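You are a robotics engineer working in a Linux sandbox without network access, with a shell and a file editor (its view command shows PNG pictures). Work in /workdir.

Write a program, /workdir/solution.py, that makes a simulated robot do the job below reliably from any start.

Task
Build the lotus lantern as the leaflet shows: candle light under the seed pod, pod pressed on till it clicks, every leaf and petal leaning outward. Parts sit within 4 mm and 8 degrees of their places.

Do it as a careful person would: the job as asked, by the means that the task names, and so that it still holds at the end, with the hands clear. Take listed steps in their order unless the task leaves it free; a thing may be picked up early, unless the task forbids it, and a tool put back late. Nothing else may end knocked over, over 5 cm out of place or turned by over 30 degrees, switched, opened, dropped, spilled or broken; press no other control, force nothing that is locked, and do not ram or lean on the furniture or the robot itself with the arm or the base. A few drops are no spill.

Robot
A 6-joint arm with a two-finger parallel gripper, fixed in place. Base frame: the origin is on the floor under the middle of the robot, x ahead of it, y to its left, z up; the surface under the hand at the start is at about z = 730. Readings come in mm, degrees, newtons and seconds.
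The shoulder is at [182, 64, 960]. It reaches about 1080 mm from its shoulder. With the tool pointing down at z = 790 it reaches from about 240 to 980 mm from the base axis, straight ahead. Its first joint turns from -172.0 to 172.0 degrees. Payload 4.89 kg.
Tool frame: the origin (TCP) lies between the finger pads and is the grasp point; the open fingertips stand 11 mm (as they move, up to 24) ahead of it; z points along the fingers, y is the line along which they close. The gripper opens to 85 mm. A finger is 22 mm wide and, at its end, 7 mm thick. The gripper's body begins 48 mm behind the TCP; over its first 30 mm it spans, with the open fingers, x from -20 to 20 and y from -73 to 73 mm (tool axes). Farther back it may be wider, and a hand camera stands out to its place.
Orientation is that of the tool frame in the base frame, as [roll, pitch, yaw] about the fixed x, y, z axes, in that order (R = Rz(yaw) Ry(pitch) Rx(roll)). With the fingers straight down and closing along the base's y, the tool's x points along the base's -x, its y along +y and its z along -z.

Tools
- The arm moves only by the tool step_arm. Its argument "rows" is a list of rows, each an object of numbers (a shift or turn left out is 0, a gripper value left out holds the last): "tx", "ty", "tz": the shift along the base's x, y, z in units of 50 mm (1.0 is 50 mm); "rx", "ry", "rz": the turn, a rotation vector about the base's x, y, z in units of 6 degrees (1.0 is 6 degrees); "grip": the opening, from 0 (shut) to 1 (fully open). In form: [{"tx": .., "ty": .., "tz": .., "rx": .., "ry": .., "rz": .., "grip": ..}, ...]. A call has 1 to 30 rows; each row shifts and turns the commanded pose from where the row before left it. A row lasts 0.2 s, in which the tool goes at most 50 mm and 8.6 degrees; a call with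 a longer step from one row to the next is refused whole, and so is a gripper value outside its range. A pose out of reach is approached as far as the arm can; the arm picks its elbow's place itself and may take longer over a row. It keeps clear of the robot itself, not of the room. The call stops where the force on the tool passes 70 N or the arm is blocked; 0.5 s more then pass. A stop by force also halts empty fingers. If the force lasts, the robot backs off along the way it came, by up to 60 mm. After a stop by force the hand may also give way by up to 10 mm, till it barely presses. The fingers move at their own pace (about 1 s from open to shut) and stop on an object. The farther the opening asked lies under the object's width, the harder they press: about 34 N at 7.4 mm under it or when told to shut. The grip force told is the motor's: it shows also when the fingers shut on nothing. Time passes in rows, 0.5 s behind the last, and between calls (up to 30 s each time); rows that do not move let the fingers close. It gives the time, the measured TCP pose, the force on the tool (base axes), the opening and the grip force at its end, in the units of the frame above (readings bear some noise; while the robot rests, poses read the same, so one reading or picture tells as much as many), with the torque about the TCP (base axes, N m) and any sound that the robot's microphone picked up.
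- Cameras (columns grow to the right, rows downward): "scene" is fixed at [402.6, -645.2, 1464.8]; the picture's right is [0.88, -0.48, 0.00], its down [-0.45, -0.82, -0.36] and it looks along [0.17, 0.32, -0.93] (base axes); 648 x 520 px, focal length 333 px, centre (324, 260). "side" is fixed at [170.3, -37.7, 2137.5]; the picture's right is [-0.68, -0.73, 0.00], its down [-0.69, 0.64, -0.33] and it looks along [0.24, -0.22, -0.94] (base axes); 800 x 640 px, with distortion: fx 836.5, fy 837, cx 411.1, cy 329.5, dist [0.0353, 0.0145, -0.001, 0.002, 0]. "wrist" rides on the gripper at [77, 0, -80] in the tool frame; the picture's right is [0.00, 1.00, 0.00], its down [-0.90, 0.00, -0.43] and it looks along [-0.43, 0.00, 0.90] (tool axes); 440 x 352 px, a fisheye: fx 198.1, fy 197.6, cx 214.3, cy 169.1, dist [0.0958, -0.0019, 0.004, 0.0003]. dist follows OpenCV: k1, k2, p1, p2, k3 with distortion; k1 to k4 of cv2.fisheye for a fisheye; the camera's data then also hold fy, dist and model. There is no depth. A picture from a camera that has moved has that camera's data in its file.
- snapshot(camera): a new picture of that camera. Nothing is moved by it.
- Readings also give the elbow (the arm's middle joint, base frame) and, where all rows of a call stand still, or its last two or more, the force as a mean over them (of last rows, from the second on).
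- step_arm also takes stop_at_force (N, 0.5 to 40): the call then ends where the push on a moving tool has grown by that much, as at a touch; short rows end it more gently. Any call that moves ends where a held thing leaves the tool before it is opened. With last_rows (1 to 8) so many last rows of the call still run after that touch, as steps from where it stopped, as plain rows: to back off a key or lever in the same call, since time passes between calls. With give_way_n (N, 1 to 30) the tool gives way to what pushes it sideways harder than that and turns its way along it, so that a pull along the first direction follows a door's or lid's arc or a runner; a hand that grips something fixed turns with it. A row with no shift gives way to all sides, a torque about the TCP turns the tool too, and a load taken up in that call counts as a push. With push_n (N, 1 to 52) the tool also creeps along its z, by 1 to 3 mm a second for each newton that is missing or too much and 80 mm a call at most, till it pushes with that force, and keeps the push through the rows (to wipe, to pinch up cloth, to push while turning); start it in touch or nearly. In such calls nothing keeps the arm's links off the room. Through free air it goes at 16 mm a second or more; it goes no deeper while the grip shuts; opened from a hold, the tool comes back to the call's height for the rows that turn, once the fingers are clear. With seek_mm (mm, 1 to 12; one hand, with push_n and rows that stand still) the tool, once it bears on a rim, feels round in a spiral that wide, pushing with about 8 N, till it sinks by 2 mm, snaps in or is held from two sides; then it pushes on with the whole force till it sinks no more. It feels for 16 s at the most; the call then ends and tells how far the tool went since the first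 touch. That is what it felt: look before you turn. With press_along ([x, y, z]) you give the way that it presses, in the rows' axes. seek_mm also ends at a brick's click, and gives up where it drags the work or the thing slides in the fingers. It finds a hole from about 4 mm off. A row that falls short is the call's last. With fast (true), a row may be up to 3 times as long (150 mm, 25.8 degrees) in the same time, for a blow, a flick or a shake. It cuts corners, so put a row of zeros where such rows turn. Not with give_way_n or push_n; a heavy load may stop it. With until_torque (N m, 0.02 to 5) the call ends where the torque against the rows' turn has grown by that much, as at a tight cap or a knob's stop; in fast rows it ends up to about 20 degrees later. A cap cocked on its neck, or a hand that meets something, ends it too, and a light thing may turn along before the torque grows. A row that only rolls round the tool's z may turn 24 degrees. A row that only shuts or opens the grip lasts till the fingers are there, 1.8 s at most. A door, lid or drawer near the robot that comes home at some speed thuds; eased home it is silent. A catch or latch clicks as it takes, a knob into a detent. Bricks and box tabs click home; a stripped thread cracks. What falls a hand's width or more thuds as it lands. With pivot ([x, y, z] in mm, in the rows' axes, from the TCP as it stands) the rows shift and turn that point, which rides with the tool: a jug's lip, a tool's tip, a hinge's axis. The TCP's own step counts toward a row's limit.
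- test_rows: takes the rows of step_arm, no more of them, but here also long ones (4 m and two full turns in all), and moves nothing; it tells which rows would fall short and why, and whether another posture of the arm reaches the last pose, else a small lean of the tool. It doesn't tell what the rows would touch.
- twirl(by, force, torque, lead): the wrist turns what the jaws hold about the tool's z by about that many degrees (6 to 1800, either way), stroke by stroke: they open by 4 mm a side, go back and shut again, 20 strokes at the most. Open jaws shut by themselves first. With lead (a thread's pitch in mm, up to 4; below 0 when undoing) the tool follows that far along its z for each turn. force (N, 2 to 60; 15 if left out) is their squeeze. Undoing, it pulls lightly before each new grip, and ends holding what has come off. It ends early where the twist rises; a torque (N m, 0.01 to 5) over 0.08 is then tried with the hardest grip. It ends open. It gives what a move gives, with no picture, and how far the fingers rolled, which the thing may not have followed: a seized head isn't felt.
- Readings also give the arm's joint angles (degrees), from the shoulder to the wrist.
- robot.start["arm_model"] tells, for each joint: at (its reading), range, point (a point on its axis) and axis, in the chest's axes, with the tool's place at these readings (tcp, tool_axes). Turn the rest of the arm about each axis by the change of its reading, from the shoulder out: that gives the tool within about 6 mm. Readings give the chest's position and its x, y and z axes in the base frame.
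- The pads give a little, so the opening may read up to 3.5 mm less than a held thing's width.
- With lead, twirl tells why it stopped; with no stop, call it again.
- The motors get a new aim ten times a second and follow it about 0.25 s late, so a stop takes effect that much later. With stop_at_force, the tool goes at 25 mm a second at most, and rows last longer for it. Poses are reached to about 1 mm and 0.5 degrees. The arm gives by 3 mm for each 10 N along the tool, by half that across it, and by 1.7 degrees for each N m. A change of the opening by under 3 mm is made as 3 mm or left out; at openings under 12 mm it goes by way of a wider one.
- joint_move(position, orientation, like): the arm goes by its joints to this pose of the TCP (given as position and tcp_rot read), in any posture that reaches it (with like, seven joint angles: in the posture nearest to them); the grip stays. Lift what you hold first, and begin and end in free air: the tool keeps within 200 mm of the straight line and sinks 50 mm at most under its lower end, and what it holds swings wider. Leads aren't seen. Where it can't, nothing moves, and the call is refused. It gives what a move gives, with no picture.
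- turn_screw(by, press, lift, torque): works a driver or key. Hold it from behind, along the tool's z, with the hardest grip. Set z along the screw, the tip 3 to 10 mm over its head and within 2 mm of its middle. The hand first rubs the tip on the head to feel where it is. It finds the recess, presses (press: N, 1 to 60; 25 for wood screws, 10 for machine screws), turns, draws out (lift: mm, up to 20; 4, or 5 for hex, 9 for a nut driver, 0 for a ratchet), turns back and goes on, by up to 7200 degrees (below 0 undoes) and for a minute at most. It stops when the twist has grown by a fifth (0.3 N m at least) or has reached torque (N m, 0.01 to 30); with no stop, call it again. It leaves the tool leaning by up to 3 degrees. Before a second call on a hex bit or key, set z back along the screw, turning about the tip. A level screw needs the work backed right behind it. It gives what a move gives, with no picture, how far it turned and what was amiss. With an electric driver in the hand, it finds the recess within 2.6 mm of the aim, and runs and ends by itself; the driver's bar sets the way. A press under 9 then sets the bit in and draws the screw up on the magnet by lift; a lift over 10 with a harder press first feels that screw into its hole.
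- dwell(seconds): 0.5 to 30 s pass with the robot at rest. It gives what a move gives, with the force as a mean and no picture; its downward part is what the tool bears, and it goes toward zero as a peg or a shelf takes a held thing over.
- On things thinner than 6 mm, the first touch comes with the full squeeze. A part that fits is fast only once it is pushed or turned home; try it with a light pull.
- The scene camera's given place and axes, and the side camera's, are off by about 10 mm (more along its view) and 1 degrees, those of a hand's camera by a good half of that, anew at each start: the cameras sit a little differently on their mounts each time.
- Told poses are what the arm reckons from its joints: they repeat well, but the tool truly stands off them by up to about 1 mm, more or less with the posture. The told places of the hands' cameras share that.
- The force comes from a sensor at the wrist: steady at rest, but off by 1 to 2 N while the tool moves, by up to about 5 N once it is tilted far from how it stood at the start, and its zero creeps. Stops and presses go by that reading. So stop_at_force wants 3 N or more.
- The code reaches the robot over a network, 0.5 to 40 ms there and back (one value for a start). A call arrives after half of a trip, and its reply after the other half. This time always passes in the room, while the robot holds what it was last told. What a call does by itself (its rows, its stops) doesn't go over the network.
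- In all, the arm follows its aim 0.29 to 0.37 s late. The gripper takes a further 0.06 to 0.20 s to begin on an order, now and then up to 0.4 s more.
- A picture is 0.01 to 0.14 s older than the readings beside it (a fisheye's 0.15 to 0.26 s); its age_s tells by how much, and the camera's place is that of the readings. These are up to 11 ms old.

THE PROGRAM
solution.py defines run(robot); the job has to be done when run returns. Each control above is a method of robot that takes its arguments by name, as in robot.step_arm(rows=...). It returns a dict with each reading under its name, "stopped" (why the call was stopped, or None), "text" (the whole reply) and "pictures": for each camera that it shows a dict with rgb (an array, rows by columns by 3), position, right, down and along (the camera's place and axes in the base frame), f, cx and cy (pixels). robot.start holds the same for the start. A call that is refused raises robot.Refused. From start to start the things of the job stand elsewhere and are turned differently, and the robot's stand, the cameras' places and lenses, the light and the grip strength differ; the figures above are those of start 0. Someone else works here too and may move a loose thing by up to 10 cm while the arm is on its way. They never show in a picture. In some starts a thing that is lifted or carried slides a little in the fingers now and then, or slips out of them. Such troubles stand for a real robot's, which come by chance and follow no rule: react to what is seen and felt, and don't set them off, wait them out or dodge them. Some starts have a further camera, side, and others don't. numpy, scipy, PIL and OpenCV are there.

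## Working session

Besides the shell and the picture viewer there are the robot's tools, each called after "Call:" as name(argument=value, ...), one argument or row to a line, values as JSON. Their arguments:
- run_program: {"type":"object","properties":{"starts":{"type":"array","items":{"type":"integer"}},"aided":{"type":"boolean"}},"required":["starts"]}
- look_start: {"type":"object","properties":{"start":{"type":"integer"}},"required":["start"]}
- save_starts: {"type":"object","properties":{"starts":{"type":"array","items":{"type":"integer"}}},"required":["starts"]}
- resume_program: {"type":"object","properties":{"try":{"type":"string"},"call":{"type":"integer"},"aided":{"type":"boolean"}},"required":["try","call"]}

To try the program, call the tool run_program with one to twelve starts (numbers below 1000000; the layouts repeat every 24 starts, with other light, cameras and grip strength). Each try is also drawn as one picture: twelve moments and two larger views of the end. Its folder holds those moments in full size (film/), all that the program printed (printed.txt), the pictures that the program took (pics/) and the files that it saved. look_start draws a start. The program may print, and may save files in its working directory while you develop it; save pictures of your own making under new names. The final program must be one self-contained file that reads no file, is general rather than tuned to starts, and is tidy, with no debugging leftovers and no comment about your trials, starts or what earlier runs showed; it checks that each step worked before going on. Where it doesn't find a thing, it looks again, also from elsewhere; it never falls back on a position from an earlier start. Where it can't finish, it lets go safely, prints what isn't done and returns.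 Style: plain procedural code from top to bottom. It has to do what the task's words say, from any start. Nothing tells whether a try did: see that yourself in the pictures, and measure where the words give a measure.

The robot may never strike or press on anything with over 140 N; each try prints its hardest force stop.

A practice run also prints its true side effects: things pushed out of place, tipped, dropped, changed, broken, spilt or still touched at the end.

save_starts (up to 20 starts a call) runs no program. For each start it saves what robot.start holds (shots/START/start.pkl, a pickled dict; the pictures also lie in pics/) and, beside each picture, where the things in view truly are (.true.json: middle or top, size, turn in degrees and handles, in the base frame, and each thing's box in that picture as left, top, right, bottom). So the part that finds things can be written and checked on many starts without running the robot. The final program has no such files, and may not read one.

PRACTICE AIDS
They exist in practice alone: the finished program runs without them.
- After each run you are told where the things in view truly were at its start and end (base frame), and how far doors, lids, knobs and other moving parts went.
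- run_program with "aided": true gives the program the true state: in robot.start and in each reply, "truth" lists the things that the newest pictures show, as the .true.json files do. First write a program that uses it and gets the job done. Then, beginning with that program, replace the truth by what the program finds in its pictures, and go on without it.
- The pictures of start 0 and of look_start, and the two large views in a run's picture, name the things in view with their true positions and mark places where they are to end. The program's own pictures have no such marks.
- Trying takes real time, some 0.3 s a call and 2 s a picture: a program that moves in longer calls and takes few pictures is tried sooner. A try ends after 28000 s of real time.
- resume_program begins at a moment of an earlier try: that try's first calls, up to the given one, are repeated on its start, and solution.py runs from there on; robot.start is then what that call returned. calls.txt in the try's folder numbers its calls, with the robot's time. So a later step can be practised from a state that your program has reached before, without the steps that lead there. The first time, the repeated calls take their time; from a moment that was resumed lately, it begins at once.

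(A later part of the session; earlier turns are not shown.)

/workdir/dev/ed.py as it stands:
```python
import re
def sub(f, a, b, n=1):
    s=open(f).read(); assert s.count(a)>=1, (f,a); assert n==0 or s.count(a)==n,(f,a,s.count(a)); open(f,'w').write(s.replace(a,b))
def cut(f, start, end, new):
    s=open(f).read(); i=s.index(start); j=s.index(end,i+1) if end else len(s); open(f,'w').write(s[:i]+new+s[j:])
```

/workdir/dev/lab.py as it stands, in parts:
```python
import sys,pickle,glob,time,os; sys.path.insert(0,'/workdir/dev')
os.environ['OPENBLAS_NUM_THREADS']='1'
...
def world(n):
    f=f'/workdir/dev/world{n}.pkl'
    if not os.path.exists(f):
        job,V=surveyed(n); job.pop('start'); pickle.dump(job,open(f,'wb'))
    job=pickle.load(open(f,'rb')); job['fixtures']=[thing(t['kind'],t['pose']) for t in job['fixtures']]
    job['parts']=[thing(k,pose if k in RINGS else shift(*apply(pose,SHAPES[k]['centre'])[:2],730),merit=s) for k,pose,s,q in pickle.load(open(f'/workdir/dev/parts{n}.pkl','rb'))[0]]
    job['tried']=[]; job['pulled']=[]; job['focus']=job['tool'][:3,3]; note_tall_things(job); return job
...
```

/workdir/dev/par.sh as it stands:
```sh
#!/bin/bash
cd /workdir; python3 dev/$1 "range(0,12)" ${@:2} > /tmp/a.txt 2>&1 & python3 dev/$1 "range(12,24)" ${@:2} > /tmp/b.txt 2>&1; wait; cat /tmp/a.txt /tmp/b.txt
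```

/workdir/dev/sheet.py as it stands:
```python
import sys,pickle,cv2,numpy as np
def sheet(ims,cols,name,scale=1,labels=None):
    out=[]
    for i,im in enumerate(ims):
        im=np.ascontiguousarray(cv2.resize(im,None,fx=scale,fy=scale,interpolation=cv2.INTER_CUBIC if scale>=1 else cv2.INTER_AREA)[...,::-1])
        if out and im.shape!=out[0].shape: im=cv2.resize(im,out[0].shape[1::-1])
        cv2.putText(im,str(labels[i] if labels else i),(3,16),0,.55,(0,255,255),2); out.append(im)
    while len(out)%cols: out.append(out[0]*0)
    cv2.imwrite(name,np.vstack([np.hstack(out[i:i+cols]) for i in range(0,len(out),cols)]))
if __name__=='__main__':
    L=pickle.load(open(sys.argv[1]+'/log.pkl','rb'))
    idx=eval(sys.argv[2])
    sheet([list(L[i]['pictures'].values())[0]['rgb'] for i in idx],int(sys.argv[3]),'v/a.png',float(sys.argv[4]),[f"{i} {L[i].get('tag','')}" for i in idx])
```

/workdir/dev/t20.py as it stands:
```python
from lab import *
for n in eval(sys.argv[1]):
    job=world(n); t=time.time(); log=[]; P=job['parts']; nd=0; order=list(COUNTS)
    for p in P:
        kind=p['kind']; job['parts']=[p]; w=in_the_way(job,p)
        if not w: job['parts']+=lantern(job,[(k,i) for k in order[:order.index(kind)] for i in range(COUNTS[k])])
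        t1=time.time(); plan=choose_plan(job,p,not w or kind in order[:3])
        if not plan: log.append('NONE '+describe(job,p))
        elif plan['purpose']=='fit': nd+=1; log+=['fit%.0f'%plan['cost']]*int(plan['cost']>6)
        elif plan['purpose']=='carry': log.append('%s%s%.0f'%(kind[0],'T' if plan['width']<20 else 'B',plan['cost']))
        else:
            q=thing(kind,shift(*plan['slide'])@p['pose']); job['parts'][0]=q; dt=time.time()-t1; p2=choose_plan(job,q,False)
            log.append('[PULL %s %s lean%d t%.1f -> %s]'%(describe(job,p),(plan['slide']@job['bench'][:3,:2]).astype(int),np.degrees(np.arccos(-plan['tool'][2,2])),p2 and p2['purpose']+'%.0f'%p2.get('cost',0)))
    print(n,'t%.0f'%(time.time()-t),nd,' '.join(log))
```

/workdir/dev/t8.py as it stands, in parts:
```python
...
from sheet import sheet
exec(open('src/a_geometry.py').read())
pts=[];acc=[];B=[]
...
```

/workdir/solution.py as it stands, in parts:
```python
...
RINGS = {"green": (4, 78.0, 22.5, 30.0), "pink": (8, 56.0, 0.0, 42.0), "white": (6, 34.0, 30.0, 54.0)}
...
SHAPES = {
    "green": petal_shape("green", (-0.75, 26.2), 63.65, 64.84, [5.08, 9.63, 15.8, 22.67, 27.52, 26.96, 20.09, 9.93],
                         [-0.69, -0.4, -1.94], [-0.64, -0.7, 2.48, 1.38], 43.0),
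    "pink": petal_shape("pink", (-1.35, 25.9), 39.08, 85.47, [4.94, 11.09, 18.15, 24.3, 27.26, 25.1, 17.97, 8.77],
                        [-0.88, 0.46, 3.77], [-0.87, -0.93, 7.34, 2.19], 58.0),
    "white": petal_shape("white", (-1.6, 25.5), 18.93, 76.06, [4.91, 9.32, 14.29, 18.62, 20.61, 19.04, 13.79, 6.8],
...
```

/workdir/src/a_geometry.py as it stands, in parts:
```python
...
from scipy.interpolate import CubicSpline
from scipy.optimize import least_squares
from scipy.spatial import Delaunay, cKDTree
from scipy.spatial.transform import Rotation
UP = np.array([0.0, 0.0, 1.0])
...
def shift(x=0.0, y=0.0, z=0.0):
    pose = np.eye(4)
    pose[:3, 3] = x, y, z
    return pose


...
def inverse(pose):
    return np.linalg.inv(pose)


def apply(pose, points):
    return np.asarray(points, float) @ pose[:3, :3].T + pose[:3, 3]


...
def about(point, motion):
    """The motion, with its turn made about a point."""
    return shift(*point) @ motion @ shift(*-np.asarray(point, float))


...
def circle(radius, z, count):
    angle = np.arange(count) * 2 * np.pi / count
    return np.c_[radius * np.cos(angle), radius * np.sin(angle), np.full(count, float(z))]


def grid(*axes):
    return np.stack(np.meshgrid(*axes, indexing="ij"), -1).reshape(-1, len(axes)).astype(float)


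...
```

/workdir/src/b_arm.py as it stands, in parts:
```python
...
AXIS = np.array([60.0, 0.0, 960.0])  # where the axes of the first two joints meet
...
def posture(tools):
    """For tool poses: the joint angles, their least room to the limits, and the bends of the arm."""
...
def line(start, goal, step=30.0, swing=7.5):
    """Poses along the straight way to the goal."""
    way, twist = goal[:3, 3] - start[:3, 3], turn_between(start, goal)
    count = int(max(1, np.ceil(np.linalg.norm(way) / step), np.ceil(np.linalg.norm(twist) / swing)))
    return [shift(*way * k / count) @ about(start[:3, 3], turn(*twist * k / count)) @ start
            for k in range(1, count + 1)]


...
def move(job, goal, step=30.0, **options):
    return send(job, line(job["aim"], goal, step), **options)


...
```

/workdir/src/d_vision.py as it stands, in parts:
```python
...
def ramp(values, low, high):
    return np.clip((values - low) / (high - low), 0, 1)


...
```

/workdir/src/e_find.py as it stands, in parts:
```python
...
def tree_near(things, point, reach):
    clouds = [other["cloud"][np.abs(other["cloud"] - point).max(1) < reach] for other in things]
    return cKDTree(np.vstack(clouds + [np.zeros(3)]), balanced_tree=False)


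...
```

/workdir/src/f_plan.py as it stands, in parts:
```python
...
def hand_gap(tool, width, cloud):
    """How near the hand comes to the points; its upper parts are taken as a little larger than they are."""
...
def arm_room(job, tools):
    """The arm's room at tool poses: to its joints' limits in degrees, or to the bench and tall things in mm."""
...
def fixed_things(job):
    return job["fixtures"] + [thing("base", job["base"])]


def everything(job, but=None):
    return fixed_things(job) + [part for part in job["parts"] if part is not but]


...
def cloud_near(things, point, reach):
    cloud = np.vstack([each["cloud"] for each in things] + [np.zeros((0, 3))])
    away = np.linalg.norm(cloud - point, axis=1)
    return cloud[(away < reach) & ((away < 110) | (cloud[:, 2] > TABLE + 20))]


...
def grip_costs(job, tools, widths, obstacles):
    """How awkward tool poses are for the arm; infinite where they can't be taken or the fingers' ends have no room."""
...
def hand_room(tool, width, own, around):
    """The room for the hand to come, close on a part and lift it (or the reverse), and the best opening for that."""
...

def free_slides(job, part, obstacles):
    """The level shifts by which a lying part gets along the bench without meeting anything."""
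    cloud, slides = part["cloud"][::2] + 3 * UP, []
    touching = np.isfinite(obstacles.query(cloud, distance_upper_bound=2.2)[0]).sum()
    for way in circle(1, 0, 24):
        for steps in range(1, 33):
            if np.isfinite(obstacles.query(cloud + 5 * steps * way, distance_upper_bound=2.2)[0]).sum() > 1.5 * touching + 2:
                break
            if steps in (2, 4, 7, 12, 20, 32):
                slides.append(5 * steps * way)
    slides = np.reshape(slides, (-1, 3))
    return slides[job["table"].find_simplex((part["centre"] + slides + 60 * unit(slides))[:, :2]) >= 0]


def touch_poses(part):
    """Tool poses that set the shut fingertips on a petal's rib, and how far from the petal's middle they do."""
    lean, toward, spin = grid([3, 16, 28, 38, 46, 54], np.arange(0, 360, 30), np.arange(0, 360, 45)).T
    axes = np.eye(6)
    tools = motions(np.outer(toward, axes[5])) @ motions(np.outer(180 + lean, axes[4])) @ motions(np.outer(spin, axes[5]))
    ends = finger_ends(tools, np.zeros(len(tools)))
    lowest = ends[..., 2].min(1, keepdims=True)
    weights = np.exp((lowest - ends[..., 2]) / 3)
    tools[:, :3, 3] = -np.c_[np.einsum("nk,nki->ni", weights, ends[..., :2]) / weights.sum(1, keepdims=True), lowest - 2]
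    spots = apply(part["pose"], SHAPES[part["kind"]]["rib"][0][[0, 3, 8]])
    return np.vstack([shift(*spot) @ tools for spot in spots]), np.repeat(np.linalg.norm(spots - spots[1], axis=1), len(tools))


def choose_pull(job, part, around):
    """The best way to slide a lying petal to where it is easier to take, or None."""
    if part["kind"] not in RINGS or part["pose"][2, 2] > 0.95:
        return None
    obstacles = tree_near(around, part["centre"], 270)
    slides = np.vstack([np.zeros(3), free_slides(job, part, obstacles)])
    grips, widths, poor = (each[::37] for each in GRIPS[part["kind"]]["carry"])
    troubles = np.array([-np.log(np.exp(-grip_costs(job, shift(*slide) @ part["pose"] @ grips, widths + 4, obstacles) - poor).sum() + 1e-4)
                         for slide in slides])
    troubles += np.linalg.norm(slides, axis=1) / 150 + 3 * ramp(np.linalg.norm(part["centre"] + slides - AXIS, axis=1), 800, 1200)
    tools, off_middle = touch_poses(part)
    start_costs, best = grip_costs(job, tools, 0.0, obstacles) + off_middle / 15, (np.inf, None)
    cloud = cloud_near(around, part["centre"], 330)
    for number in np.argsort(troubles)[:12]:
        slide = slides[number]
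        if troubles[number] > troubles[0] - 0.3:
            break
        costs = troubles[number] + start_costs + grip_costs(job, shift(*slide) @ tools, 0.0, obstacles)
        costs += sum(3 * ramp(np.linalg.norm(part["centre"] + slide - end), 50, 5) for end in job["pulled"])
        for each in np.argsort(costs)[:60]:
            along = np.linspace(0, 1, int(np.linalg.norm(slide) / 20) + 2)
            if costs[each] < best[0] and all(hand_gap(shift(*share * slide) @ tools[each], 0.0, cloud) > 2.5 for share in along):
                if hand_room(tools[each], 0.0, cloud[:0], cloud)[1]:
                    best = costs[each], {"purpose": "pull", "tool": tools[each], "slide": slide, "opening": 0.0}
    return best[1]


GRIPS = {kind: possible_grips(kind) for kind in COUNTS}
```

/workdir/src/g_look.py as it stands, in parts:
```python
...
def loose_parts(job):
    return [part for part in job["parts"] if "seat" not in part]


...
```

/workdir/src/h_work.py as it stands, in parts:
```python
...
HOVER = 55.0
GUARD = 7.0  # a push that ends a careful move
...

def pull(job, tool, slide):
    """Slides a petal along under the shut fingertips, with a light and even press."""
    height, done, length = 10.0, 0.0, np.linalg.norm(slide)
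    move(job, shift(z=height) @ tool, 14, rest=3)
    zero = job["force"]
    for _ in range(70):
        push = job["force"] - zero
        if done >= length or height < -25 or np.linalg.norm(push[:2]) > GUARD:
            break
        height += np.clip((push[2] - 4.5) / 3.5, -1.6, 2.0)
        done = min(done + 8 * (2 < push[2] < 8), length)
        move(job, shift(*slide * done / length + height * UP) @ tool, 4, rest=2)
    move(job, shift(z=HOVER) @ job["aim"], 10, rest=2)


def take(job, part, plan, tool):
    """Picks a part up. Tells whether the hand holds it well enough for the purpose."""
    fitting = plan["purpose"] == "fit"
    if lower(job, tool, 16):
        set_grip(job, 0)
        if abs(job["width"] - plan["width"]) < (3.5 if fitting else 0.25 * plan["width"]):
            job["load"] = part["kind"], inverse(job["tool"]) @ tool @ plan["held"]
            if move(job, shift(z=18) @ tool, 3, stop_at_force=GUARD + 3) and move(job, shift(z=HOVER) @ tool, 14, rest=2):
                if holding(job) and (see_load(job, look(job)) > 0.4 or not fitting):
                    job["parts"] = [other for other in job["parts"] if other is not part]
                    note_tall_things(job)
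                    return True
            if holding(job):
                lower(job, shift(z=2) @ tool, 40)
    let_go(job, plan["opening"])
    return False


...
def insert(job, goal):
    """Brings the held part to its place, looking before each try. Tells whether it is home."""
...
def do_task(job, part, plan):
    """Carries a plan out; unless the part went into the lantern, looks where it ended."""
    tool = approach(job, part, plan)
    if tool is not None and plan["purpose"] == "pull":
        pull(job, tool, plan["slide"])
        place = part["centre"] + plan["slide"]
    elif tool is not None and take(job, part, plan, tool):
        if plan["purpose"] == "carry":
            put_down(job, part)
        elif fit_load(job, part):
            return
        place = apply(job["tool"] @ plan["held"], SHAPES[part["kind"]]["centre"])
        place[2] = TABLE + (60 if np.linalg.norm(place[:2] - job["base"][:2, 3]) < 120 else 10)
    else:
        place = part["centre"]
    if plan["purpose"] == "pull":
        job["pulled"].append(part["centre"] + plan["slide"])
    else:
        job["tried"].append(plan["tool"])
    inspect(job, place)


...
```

```bash
cd /workdir && sed -i "s/plan\['tool'\]\[2,2\])),p2 and/plan['tool'][2,2])),dt,p2 and/" dev/t20.py && time dev/par.sh t20.py
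```

```text
0 t14 15 pT3 pB2 wB5 wB2 [PULL white(97,-24,z13 r755 roll-31) [4 8] lean27 t2.1 -> carry11]
1 t15 10 pT2 pT2 [PULL pink(-79,135,z10 r534 roll-17) [-2 -9] lean2 t1.2 -> carry3] pT2 pT2 wB2 wB1 wT2 wB3 wB1
2 t19 10 gT4 pB2 pB1 pB1 pB2 pB5 pT5 [PULL white(-88,-406,z5 r1017 roll-1) [-138   79] lean27 t1.1 -> carry2] wB2 wB2
3 t17 14 gB1 NONE green(234,-280,z13 r1041 roll0) [PULL pink(-79,191,z21 r525 roll0) [0 9] lean2 t1.1 -> carry5] wT2 wT2 wB5
4 t24 15 gB4 [PULL green(228,-309,z13 r1025 roll0) [-48  87] lean27 t1.6 -> carry1] pT2 [PULL white(120,-335,z5 r961 roll1) [-155  -38] lean15 t1.1 -> carry2] wB1
5 t24 10 gB1 [PULL green(-54,-275,z22 r828 roll17) [-30 -51] lean2 t1.1 -> carry1] gB1 pB1 pB1 pT3 [PULL white(69,-393,z5 r1000 roll-1) [-159    0] lean27 t0.7 -> carry2] wB2 wB2 wB4
6 t16 13 pT4 pB1 [PULL pink(-99,312,z12 r520 roll4) [-9 17] lean15 t2.4 -> carry1] wB1 wT2 [PULL white(34,-111,z7 r763 roll0) [58 15] lean2 t1.4 -> carry1] wT2
7 t19 10 [PULL green(214,-292,z13 r1044 roll0) [-41  43] lean37 t1.7 -> carry2] pB1 pB1 [PULL pink(0,191,z19 r629 roll6) [ -9 -33] lean2 t0.6 -> carry2] pB2 [PULL pink(-73,247,z22 r545 roll-16) [ 1 59] lean2 t1.6 -> carry1] pB1 wB2 wT2 wT3
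8 t23 11 gT2 [PULL green(237,-293,z12 r1050 roll0) [-42  42] lean46 t1.6 -> pull0] pT2 pB2 pT4 wB4 wB2 wB2 wT3
9 t18 12 gB1 gB5 [PULL green(84,-385,z12 r1004 roll-1) [-154   41] lean27 t1.1 -> carry2] pB2 [PULL pink(-14,190,z19 r621 roll0) [  0 -34] lean2 t1.1 -> carry2] wB2 wT2
10 t23 8 [PULL green(75,-410,z13 r1015 roll0) [-154   41] lean27 t1.1 -> carry1] [PULL green(194,-363,z14 r1068 roll0) [-159    0] lean46 t1.5 -> carry1] pT2 [PULL pink(-6,204,z22 r625 roll-16) [ 15 -57] lean2 t1.9 -> carry1] pT2 pT4 pB2 wB3 wT3 wT2 wB2 wT2
11 t16 13 gB2 pB1 pB1 pB2 wB4 wB2 wT2
12 t17 10 gT2 pB3 [PULL pink(99,136,z12 r740 roll-19) [ 6 -7] lean2 t1.5 -> carry4] pT4 pB1 wB2 wB2 [PULL white(60,-394,z5 r999 roll0) [-153   45] lean27 t0.5 -> carry2] wT2 [PULL white(226,-245,z6 r1025 roll0) [-29  18] lean37 t1.1 -> pull0]
13 t14 9 [PULL green(-122,-241,z18 r716 roll18) [-6 -7] lean2 t1.3 -> carry4] gT4 pB5 pT3 pB4 pB2 pT2 pT2 wB2 wT2 [PULL white(226,-339,z5 r1046 roll-2) [-51  85] lean37 t0.9 -> carry3]
14 t19 11 gB4 pT3 pT3 pB1 pT3 wB5 wT2 [PULL white(189,-266,z6 r977 roll0) [-30  51] lean27 t2.3 -> carry3] wB4
15 t15 13 pT4 pB4 pT2 wB2 wB1 wB4 pB2
16 t23 14 [PULL green(80,-395,z14 r1009 roll0) [-154   41] lean27 t1.3 -> carry1] wB2 wB8 [PULL white(-14,-135,z6 r776 roll-1) [-14  14] lean2 t1.0 -> carry2] [PULL white(92,-166,z22 r883 roll-16) [-15  57] lean2 t1.9 -> carry2] wB5
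17 t14 10 pB2 pB4 pB1 pB2 pB1 wB2 wT2 wB1 wT2 wT5
18 t19 10 gT3 gB1 gT2 [PULL green(131,-407,z12 r1052 roll1) [-154   41] lean46 t0.9 -> carry2] pT4 wB6 wT3 wB2 wT2 wB2
19 t15 12 [PULL green(88,-416,z13 r1063 roll0) [-154   41] lean46 t0.7 -> carry2] pB4 pT3 wB2 wB2 wB2 wT5 wB5
20 t17 10 pT2 pB1 [PULL pink(167,209,z9 r804 roll0) [19  5] lean2 t1.7 -> carry2] pT3 pT4 wB5 wB2 wB2 wB3 NONE white(174,-337,z5 r1070 roll0)
21 t18 9 [PULL green(215,-281,z13 r1059 roll1) [-50  86] lean37 t1.8 -> pull0] pB5 pB5 pB3 pB2 pB4 wT2 wT3 wT2 wB1 wT5
22 t16 13 gB1 gB1 pB1 pT4 wT5 wB1 wT4
23 t17 10 gT4 [PULL green(138,-396,z14 r1052 roll0) [-154   40] lean37 t0.8 -> carry1] pT4 pT2 pB1 pB1 [PULL white(26,-413,z6 r981 roll0) [-154   40] lean27 t0.7 -> carry2] wB5 wT2 wT3
real	3m49.025s
user	6m51.399s
sys	0m8.735s
```

```bash
cd /workdir && cat >> dev/lab.py <<'E'
def near_part(job,x,y): return min(loose_parts(job),key=lambda p:np.linalg.norm(apply(inverse(job['bench']),p['centre'])[:2]-(x,y)))
def topmap(job,centre,half=220,px=400,extra=()):
    im=np.full((px,px,3),90,np.uint8); col={'green':(0,200,0),'pink':(255,100,180),'white':(255,255,255),'base':(0,90,60),'leaflet':(200,200,150),'candle':(255,0,0),'pod':(255,220,0)}
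    def uv(X): return (((np.atleast_2d(X)-centre)[:,[1,0]]*-1/half+1)*px/2).astype(int)
    for t in everything(job):
        for u in uv(t['cloud']): cv2.circle(im,tuple(map(int,u)),1,col.get(t['kind'],(160,110,40)),-1)
    for X,c in extra:
        for u in uv(X): cv2.circle(im,tuple(map(int,u)),2,c,-1)
    cv2.line(im,(px//2,px//2),tuple(map(int,uv(AXIS)[0])),(0,0,0),1)
    return im
E
cat > dev/t31.py <<'E'
from lab import *
ims=[]; L=[(3,234,-280),(20,174,-337),(8,237,-293),(12,226,-245),(21,215,-281),(0,97,-24),(10,194,-363),(19,88,-416)]
for n,x,y in L:
    job=world(n); p=near_part(job,x,y); around=fixed_things(job); ob=tree_near(around,p['centre'],270); S=free_slides(job,p,ob)
    tools,off=touch_poses(p); c=grip_costs(job,tools,0.,ob); a,room,_=posture(tools); k=room.argmax()
    print(n,len(S),np.isfinite(c).sum(),'best joint room %.1f'%room.max(),a[k],'lean',np.degrees(np.arccos(-tools[k,2,2])).round(),'arm %.1f'%arm_room(job,tools).max())
    ims.append(topmap(job,p['centre'],extra=[(p['centre']+S,(0,0,255))]))
sheet(ims,4,'v/a.png',1,[l[0] for l in L])
E
python3 dev/t31.py
```

```text
3 126 94 best joint room 23.8 [-49.01  81.15  37.6  171.21  74.72 -56.45] lean 54.0 arm 22.3
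20 118 12 best joint room 18.3 [ -52.91   85.61   30.32  167.67   71.64 -103.95] lean 54.0 arm 13.8
8 126 52 best joint room 23.0 [-51.19  81.99  37.79 171.85  72.99 -57.84] lean 54.0 arm 22.8
12 109 128 best joint room 29.0 [ -45.41   75.96   45.05  165.96   78.98 -145.84] lean 46.0 arm 29.0
21 121 14 best joint room 21.0 [-53.85  84.03  33.08 168.65  70.9  -59.57] lean 54.0 arm 12.2
0 60 917 best joint room 57.5 [-36.74  47.46  80.81 131.25  89.65 -96.73] lean 3.0 arm 57.5
10 136 39 best joint room 22.7 [-50.87  82.34  34.81 169.29  73.25 -57.63] lean 54.0 arm 19.2
19 133 41 best joint room 13.4 [ -55.43   87.01   25.39  163.58   69.68 -105.61] lean 54.0 arm 12.9
```

View /workdir/v/a.png

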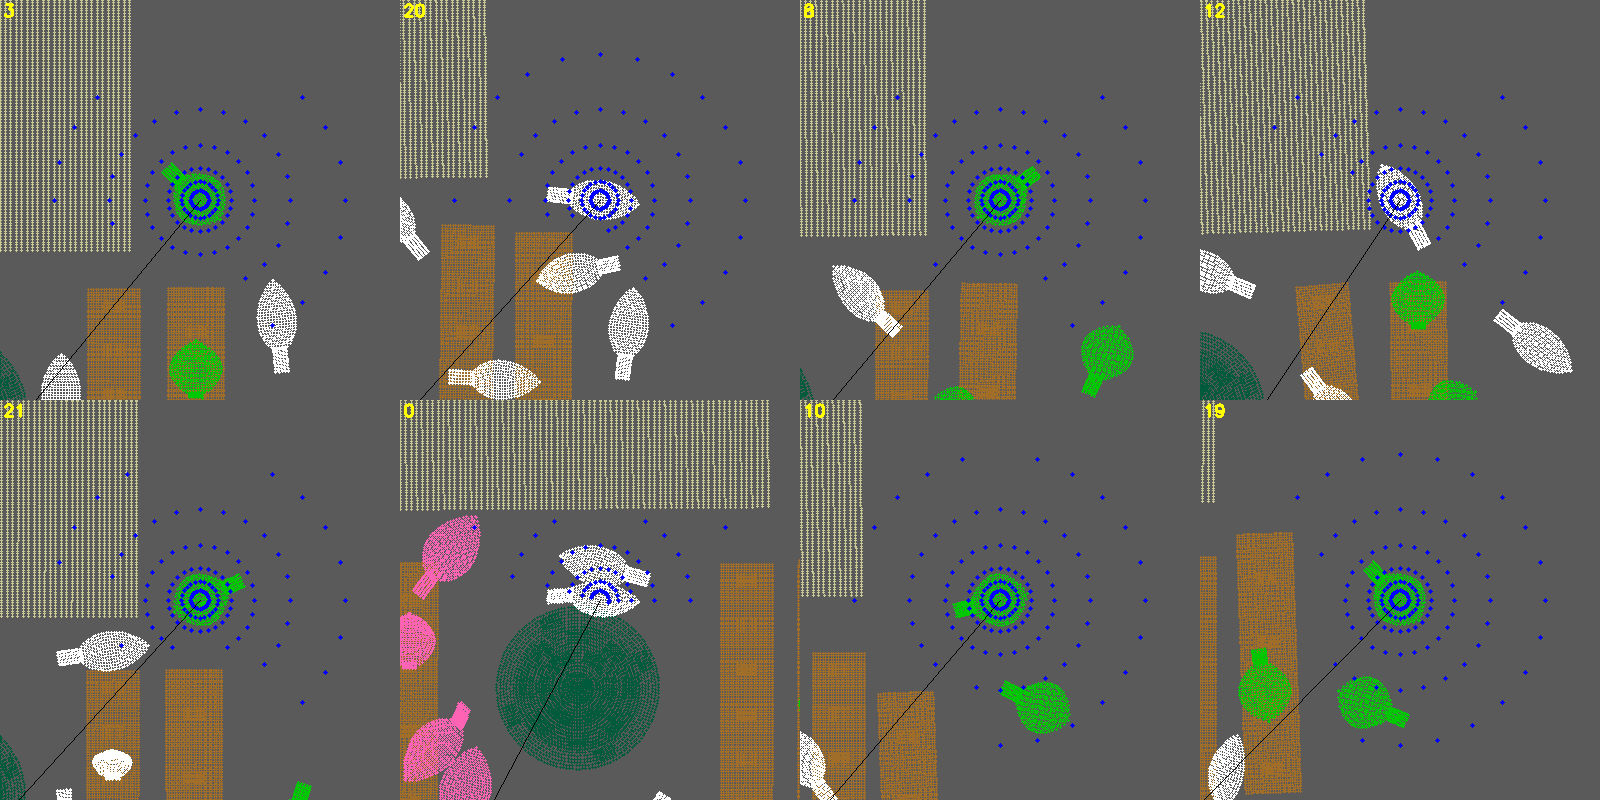

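```bash
cd /workdir && cat > /tmp/e.py <<'E'
import sys; sys.path.insert(0,'/workdir/dev')
from ed import *
sub('src/a_geometry.py','from scipy.optimize import least_squares\n','from scipy.ndimage import distance_transform_edt, grey_erosion\n')
f='src/f_plan.py'
cut(f,'def free_slides','def touch_poses',r'''SLIDES = grid(np.arange(-280, 281, 5), np.arange(-280, 281, 5), [0]).reshape(113, 113, 3)  # level shifts of a part
NO_SLIDE = (56, 56)
NEXT_CELL = np.hypot(*np.mgrid[-1:2, -1:2])


def slide_lengths(job, part, obstacles):
    """For each of the level shifts, how long and tight the way there is for a petal that slides round what lies about."""
    shape, places = SHAPES[part["kind"]], part["centre"] + SLIDES
    outline = apply(part["pose"], np.vstack([shape["rim"][0], shape["rib"][0][::2], shape["tab"][0][::2]])) + 3 * UP
    touching = sum(np.isfinite(obstacles.query(point + SLIDES, distance_upper_bound=2.6)[0]) for point in outline)
    free = (touching <= 1.5 * touching[NO_SLIDE] + 1) & (job["table"].find_simplex(places[..., :2]) >= 0)
    tolls = 3 * ramp(distance_transform_edt(free), 5, 0) + 8 * ramp(np.linalg.norm(places[..., :2] - AXIS[:2], axis=2), 1020, 1120)
    tolls[~np.pad(free[1:-1, 1:-1], 1)] = np.inf
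    lengths = np.full(free.shape, np.inf)
    lengths[NO_SLIDE] = 0
    for _ in range(70):
        lengths = np.minimum(lengths, tolls + grey_erosion(lengths, structure=-NEXT_CELL))
    return lengths


def slide_path(lengths, cell):
    """The shifts along the best way to a cell."""
    path = [SLIDES[cell]]
    while cell != NO_SLIDE:
        near = lengths[cell[0] - 1:cell[0] + 2, cell[1] - 1:cell[1] + 2]
        row, column = divmod(np.where(near < lengths[cell], near + NEXT_CELL, np.inf).argmin(), 3)
        cell = cell[0] + row - 1, cell[1] + column - 1
        path.append(SLIDES[cell])
    return np.array(path[::-1])


def grip_trouble(job, part, slide, obstacles):
    """How hard a part would be to take after a shift: low where many good grips are open."""
    grips, widths, poor = (each[::37] for each in GRIPS[part["kind"]]["carry"])
    costs = grip_costs(job, shift(*slide) @ part["pose"] @ grips, widths + 4, obstacles) + poor
    room, reach = obstacles.query(part["centre"] + slide)[0], np.linalg.norm(part["centre"] + slide - AXIS)
    return 2 * ramp(room, 65, 20) + 6 * ramp(reach, 850, 1150) - np.log(np.exp(-costs).sum() + 1e-3)


''')
cut(f,'def choose_pull','GRIPS = {',r'''def choose_pull(job, part, around):
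    """The best way to slide a lying petal to where it is easier to take, or None."""
    if part["kind"] not in RINGS or part["pose"][2, 2] > 0.95:
        return None
    obstacles, cloud = tree_near(around, part["centre"], 380), cloud_near(around, part["centre"], 450)
    lengths = slide_lengths(job, part, obstacles)
    cells = np.round(np.vstack([circle(radius, 0, 20)[:, :2] for radius in (2, 4, 7, 12, 19, 28, 39, 52)]) + NO_SLIDE)
    troubles = {cell: grip_trouble(job, part, SLIDES[cell], obstacles) + lengths[cell] / 40
                + sum(3 * ramp(np.linalg.norm(part["centre"] + SLIDES[cell] - end), 50, 5) for end in job["pulled"])
                for cell in map(tuple, cells.astype(int).tolist()) if np.isfinite(lengths[cell])}
    tools, off_middle = touch_poses(part)
    present, best = grip_trouble(job, part, np.zeros(3), obstacles), (np.inf, None)
    for cell in sorted((cell for cell in troubles if troubles[cell] < present - 0.3), key=troubles.get)[:8]:
        path = slide_path(lengths, cell)
        stops = np.vstack([path[::3], path[-1]])
        costs = np.max([grip_costs(job, shift(*stop) @ tools, 0.0, obstacles) for stop in [*path[::10], path[-1]]], axis=0)
        costs = 2 * costs + off_middle / 15 + troubles[cell]
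        for number in np.argsort(costs)[:60]:
            tool = tools[number]
            if costs[number] < best[0] and all(hand_gap(shift(*stop) @ tool, 0.0, cloud) > 2.5 for stop in stops):
                if all(hand_room(shift(*stop) @ tool, 0.0, cloud[:0], cloud)[1] for stop in path[[0, -1]]):
                    best = costs[number], {"purpose": "pull", "tool": tool, "path": path, "opening": 0.0}
    return best[1]


''')
f='src/h_work.py'
cut(f,'def pull(','def take(',r'''def pull(job, tool, path):
    """Slides a petal along a path under the shut fingertips, with a light and even press."""
    height, step = 10.0, 0
    move(job, shift(z=height) @ tool, 14, rest=3)
    zero = job["force"]
    for _ in range(30 + len(path)):
        push = job["force"] - zero
        if step == len(path) - 1 or height < -25 or np.linalg.norm(push[:2]) > GUARD + 2:
            break
        height += np.clip((push[2] - 4.5) / 3.5, -1.6, 2.0)
        step = min(step + 2 * (2 < push[2] < 8), len(path) - 1)
        move(job, shift(*path[step] + height * UP) @ tool, 4, rest=2)
    move(job, shift(z=HOVER) @ job["aim"], 10, rest=2)


''')
sub(f,'pull(job, tool, plan["slide"])','pull(job, tool, plan["path"])')
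sub(f,'plan["slide"]','plan["path"][-1]',2)
sub('dev/t20.py',"plan['slide']","plan['path'][-1]",0)
E
python3 /tmp/e.py; time dev/par.sh t20.py | grep -o "^[0-9]* t[0-9]*\|\[PULL[^>]*>[^]]*\]\|NONE[^)]*)\|.*Error.*" | tr '\n' ' ' | sed 's/\[PULL//g; s/ \([0-9]* t[0-9]* \)/\n\1/g'
```

```text
0 t15  white(97,-24,z13 r755 roll-31) [ 35 -49] lean27 t2.9 -> None]
1 t17  pink(-79,135,z10 r534 roll-17) [-74 -55] lean2 t2.4 -> carry2]
2 t19  white(-88,-406,z5 r1017 roll-1) [-160  114] lean37 t1.6 -> carry2]
3 t24  green(234,-280,z13 r1041 roll0) [-245  -79] lean37 t3.3 -> carry2]  pink(-79,191,z21 r525 roll0) [ -80 -114] lean2 t5.4 -> carry1]
4 t25  green(228,-309,z13 r1025 roll0) [-246  -75] lean27 t2.6 -> carry1]  white(120,-335,z5 r961 roll1) [-246  -75] lean15 t2.7 -> carry2]
5 t26  green(-54,-275,z22 r828 roll17) [-139    0] lean2 t2.6 -> carry1]  white(69,-393,z5 r1000 roll-1) [-259    0] lean27 t1.3 -> carry2]
6 t16  pink(-99,312,z12 r520 roll4) [-74  55] lean15 t3.3 -> carry1] NONE white(34,-111,z7 r763 roll0)
7 t24  green(214,-292,z13 r1044 roll0) [-73 247] lean37 t3.1 -> carry1]  pink(0,191,z19 r629 roll6) [-163 -110] lean2 t3.4 -> carry1]  pink(-73,247,z22 r545 roll-16) [ 83 112] lean2 t3.1 -> carry1]
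8 t24  green(237,-293,z12 r1050 roll0) [-244  -80] lean46 t3.3 -> carry1]
9 t22  green(84,-385,z12 r1004 roll-1) [-259    0] lean27 t1.5 -> carry1]  pink(-14,190,z19 r621 roll0) [-160 -114] lean2 t4.4 -> carry1]
10 t27  green(75,-410,z13 r1015 roll0) [-184   60] lean37 t1.8 -> carry1]  green(194,-363,z14 r1068 roll0) [-259    0] lean46 t2.4 -> carry1]  pink(-6,204,z22 r625 roll-16) [ 159 -115] lean2 t4.7 -> carry1]
11 t15 12 t21  pink(99,136,z12 r740 roll-19) [  9 -35] lean2 t2.3 -> carry3]  white(60,-394,z5 r999 roll0) [-259    7] lean27 t1.4 -> carry2]  white(226,-245,z6 r1025 roll0) [-247  -73] lean37 t3.0 -> carry2]
13 t17  green(-122,-241,z18 r716 roll18) [ -4 -10] lean15 t1.9 -> carry2]  white(226,-339,z5 r1046 roll-2) [-259   -4] lean37 t1.8 -> carry2]
14 t20  white(189,-266,z6 r977 roll0) [-244  -80] lean27 t3.3 -> carry2]
15 t14 16 t28  green(80,-395,z14 r1009 roll0) [-259    0] lean27 t2.1 -> carry1]  white(-89,-137,z8 r714 roll-17) [-34  50] lean2 t1.7 -> carry6]  white(-14,-135,z6 r776 roll-1) [-134   45] lean2 t2.7 -> carry2]  white(92,-166,z22 r883 roll-16) [-34  50] lean2 t3.7 -> carry1]
17 t13 18 t21  green(131,-407,z12 r1052 roll1) [-259    0] lean46 t2.0 -> carry1]
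19 t17  green(88,-416,z13 r1063 roll0) [-245   79] lean46 t2.1 -> carry1]
20 t18  pink(167,209,z9 r804 roll0) [30 89] lean2 t2.3 -> carry1]  white(174,-337,z5 r1070 roll0) [-259    0] lean46 t2.3 -> carry2]
21 t20  green(215,-281,z13 r1059 roll1) [-60 184] lean46 t4.3 -> carry1]
22 t15 23 t18  green(138,-396,z14 r1052 roll0) [-259   -1] lean37 t1.8 -> carry1]  white(26,-413,z6 r981 roll0) [-259   -1] lean27 t1.3 -> carry2] 
real	4m15.328s
user	7m40.789s
sys	0m9.446s
```

```bash
cd /workdir && cat > /tmp/e.py <<'E'
import sys; sys.path.insert(0,'/workdir/dev')
from ed import *
f='src/f_plan.py'
sub(f,'''    touching = sum(np.isfinite(obstacles.query(point + SLIDES, distance_upper_bound=2.6)[0]) for point in outline)
    free = (touching <= 1.5 * touching[NO_SLIDE] + 1) & (job["table"].find_simplex(places[..., :2]) >= 0)
''','''    free = job["table"].find_simplex(places[..., :2]) >= 0
    for point in outline[obstacles.query(outline)[0] > 3.2]:
        free &= np.isinf(obstacles.query(point + SLIDES, distance_upper_bound=2.4)[0])
''')
sub(f,'lengths[cell] / 40','lengths[cell] / 28')
E
python3 /tmp/e.py; cat >> dev/lab.py <<'E'
def with_locals(f,*a,**k):
    loc={}
    def tr(fr,e,x):
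        if fr.f_code is f.__code__: loc['f']=fr; sys.settrace(None)
    sys.settrace(tr); r=f(*a,**k); return r,loc['f'].f_locals
E
cat > dev/t31.py <<'E'
from lab import *
ims=[]; L=eval(sys.argv[1])
for n,x,y in L:
    job=world(n); p=near_part(job,x,y); job['parts']=[p]; around=fixed_things(job)
    pl,l=with_locals(choose_pull,job,p,around); T=l['troubles']
    print(n,'present %.1f'%l['present'],[(tuple(SLIDES[c][:2].astype(int).tolist()),round(float(T[c]),1)) for c in sorted(T,key=T.get)[:5]],pl and pl['path'][-1])
    ims.append(topmap(job,p['centre'],extra=[(p['centre']+np.array([SLIDES[c] for c in T]).reshape(-1,3),(0,0,255))]+([(p['centre']+pl['path'],(255,0,0))] if pl else [])))
sheet(ims,4,'v/a.png',1,[l[0] for l in L])
E
python3 dev/t31.py "[(6,34,-111),(3,-79,191),(7,0,191),(7,-73,247),(9,-14,190),(10,-6,204),(21,215,-281),(16,-14,-135)]"
```

```text
6 present 8.7 [((55, 20), 2.0), ((90, 30), 2.1), ((35, 10), 2.5), ((115, 160), 4.9), ((135, 45), 5.0)] [55. 20.  0.]
3 present 3.4 [((10, 0), 2.1), ((50, -35), 2.4), ((0, 10), 2.8), ((55, -20), 2.9)] [10.  0.  0.]
7 present 4.9 [((0, -10), 5.6)] None
7 present 3.9 [((0, 95), 0.9), ((-80, 115), 1.0), ((-115, 80), 1.0), ((30, 90), 1.1), ((80, 115), 1.1)] [ 0. 95.  0.]
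9 present 8.3 [((0, 10), 7.1)] [ 0. 10.  0.]
10 present 4.4 [((20, -55), 1.5), ((0, -60), 1.8), ((160, -115), 2.0), ((155, -210), 2.6), ((115, -80), 2.6)] [ 20. -55.   0.]
21 present 11.5 [((-80, 245), 4.3), ((-60, 185), 5.6), ((-115, 160), 5.9), ((-210, 155), 7.0), ((-45, 135), 7.7)] [-80. 245.   0.]
16 present 4.6 [((-135, 45), 2.5), ((-90, 30), 2.8), ((-10, 15), 2.8), ((-55, 20), 2.9), ((-185, 60), 2.9)] [-135.   45.    0.]
```

View /workdir/v/a.png

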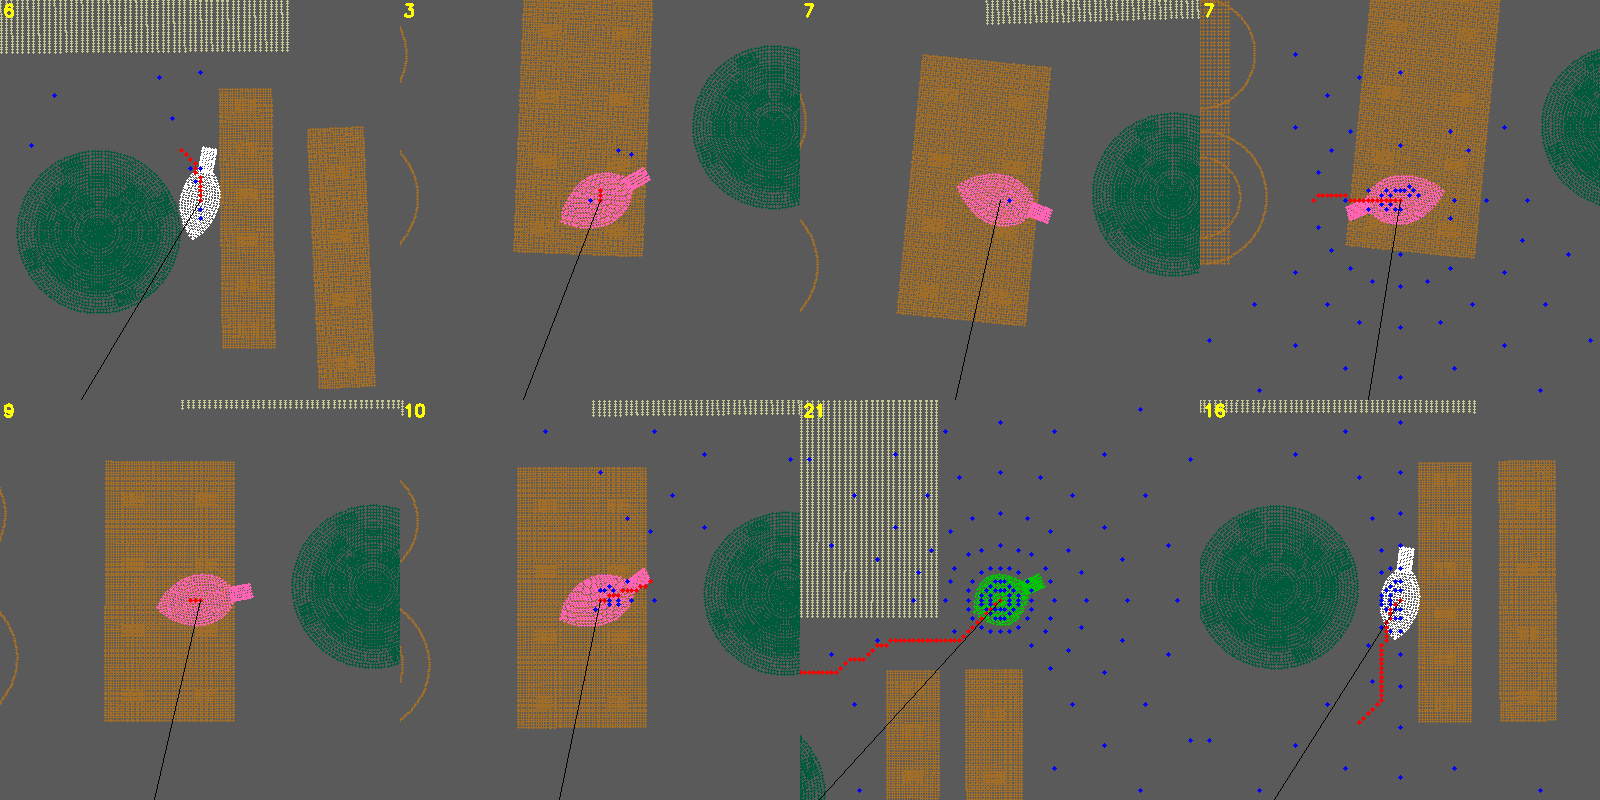

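```bash
cd /workdir && cat > /tmp/e.py <<'E'
import sys; sys.path.insert(0,'/workdir/dev')
from ed import *
f='src/f_plan.py'
sub(f,'''    outline = apply(part["pose"], np.vstack([shape["rim"][0], shape["rib"][0][::2], shape["tab"][0][::2]])) + 3 * UP
''','''    outline = np.vstack([shape["rim"][0] - 3.5 * shape["rim"][2], shape["rib"][0][::2], grid([0], [-4, 4], [0, 6, 12, 18])])
    outline = apply(part["pose"], outline) + 3 * UP
''')
sub(f,'''    room, reach = obstacles.query(part["centre"] + slide)[0], np.linalg.norm(part["centre"] + slide - AXIS)
    return 2 * ramp(room, 65, 20) + 6 * ramp(reach, 850, 1150) - np.log(np.exp(-costs).sum() + 1e-3)
''','''    place = part["centre"] + slide
    return (2 * ramp(obstacles.query(place)[0], 65, 20) + 6 * ramp(job["fixtures"][2]["tree"].query(place)[0], 130, 60)
            + 6 * ramp(np.linalg.norm(place - AXIS), 850, 1150) - np.log(np.exp(-costs).sum() + 1e-3))
''')
sub(f,'troubles[cell] < present - 0.3','troubles[cell] < present + 1')
E
python3 /tmp/e.py; python3 dev/t31.py "[(6,34,-111),(3,-79,191),(7,0,191),(7,-73,247),(9,-14,190),(10,-6,204),(21,215,-281),(16,-14,-135)]"
```

```text
6 present 8.7 [((55, 20), 1.9), ((90, 30), 2.0), ((35, 10), 2.5), ((-185, 60), 2.8), ((-260, 0), 3.1)] [55. 20.  0.]
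3 present 3.4 [((0, 10), 2.8)] [ 0. 10.  0.]
7 present 4.9 [((-160, -115), 1.4), ((-55, -75), 1.5), ((-115, -80), 1.6), ((-20, -55), 1.7), ((-185, -60), 1.8)] [-160. -115.    0.]
7 present 3.9 [((-135, 45), 1.4), ((-60, -185), 1.6), ((-140, 0), 1.6), ((-135, -45), 1.9), ((-115, -160), 1.9)] [-135.   45.    0.]
9 present 8.3 [((0, -35), 2.2), ((10, -35), 2.3), ((0, -20), 4.8), ((5, -10), 5.1), ((5, -20), 5.6)] [  0. -35.   0.]
10 present 4.4 [((0, -60), 1.8), ((160, -115), 2.1), ((55, -75), 2.3), ((115, -80), 2.6), ((155, -210), 2.7)] [  0. -60.   0.]
21 present 11.5 [((-80, 245), 4.0), ((-60, 185), 5.2), ((-45, 135), 7.3), ((-35, 50), 7.6), ((-30, 20), 7.8)] [-80. 245.   0.]
16 present 4.6 [((-135, 45), 2.5), ((-90, 30), 2.7), ((-10, 15), 2.8), ((-55, 20), 2.9), ((-185, 60), 2.9)] [-135.   45.    0.]
```

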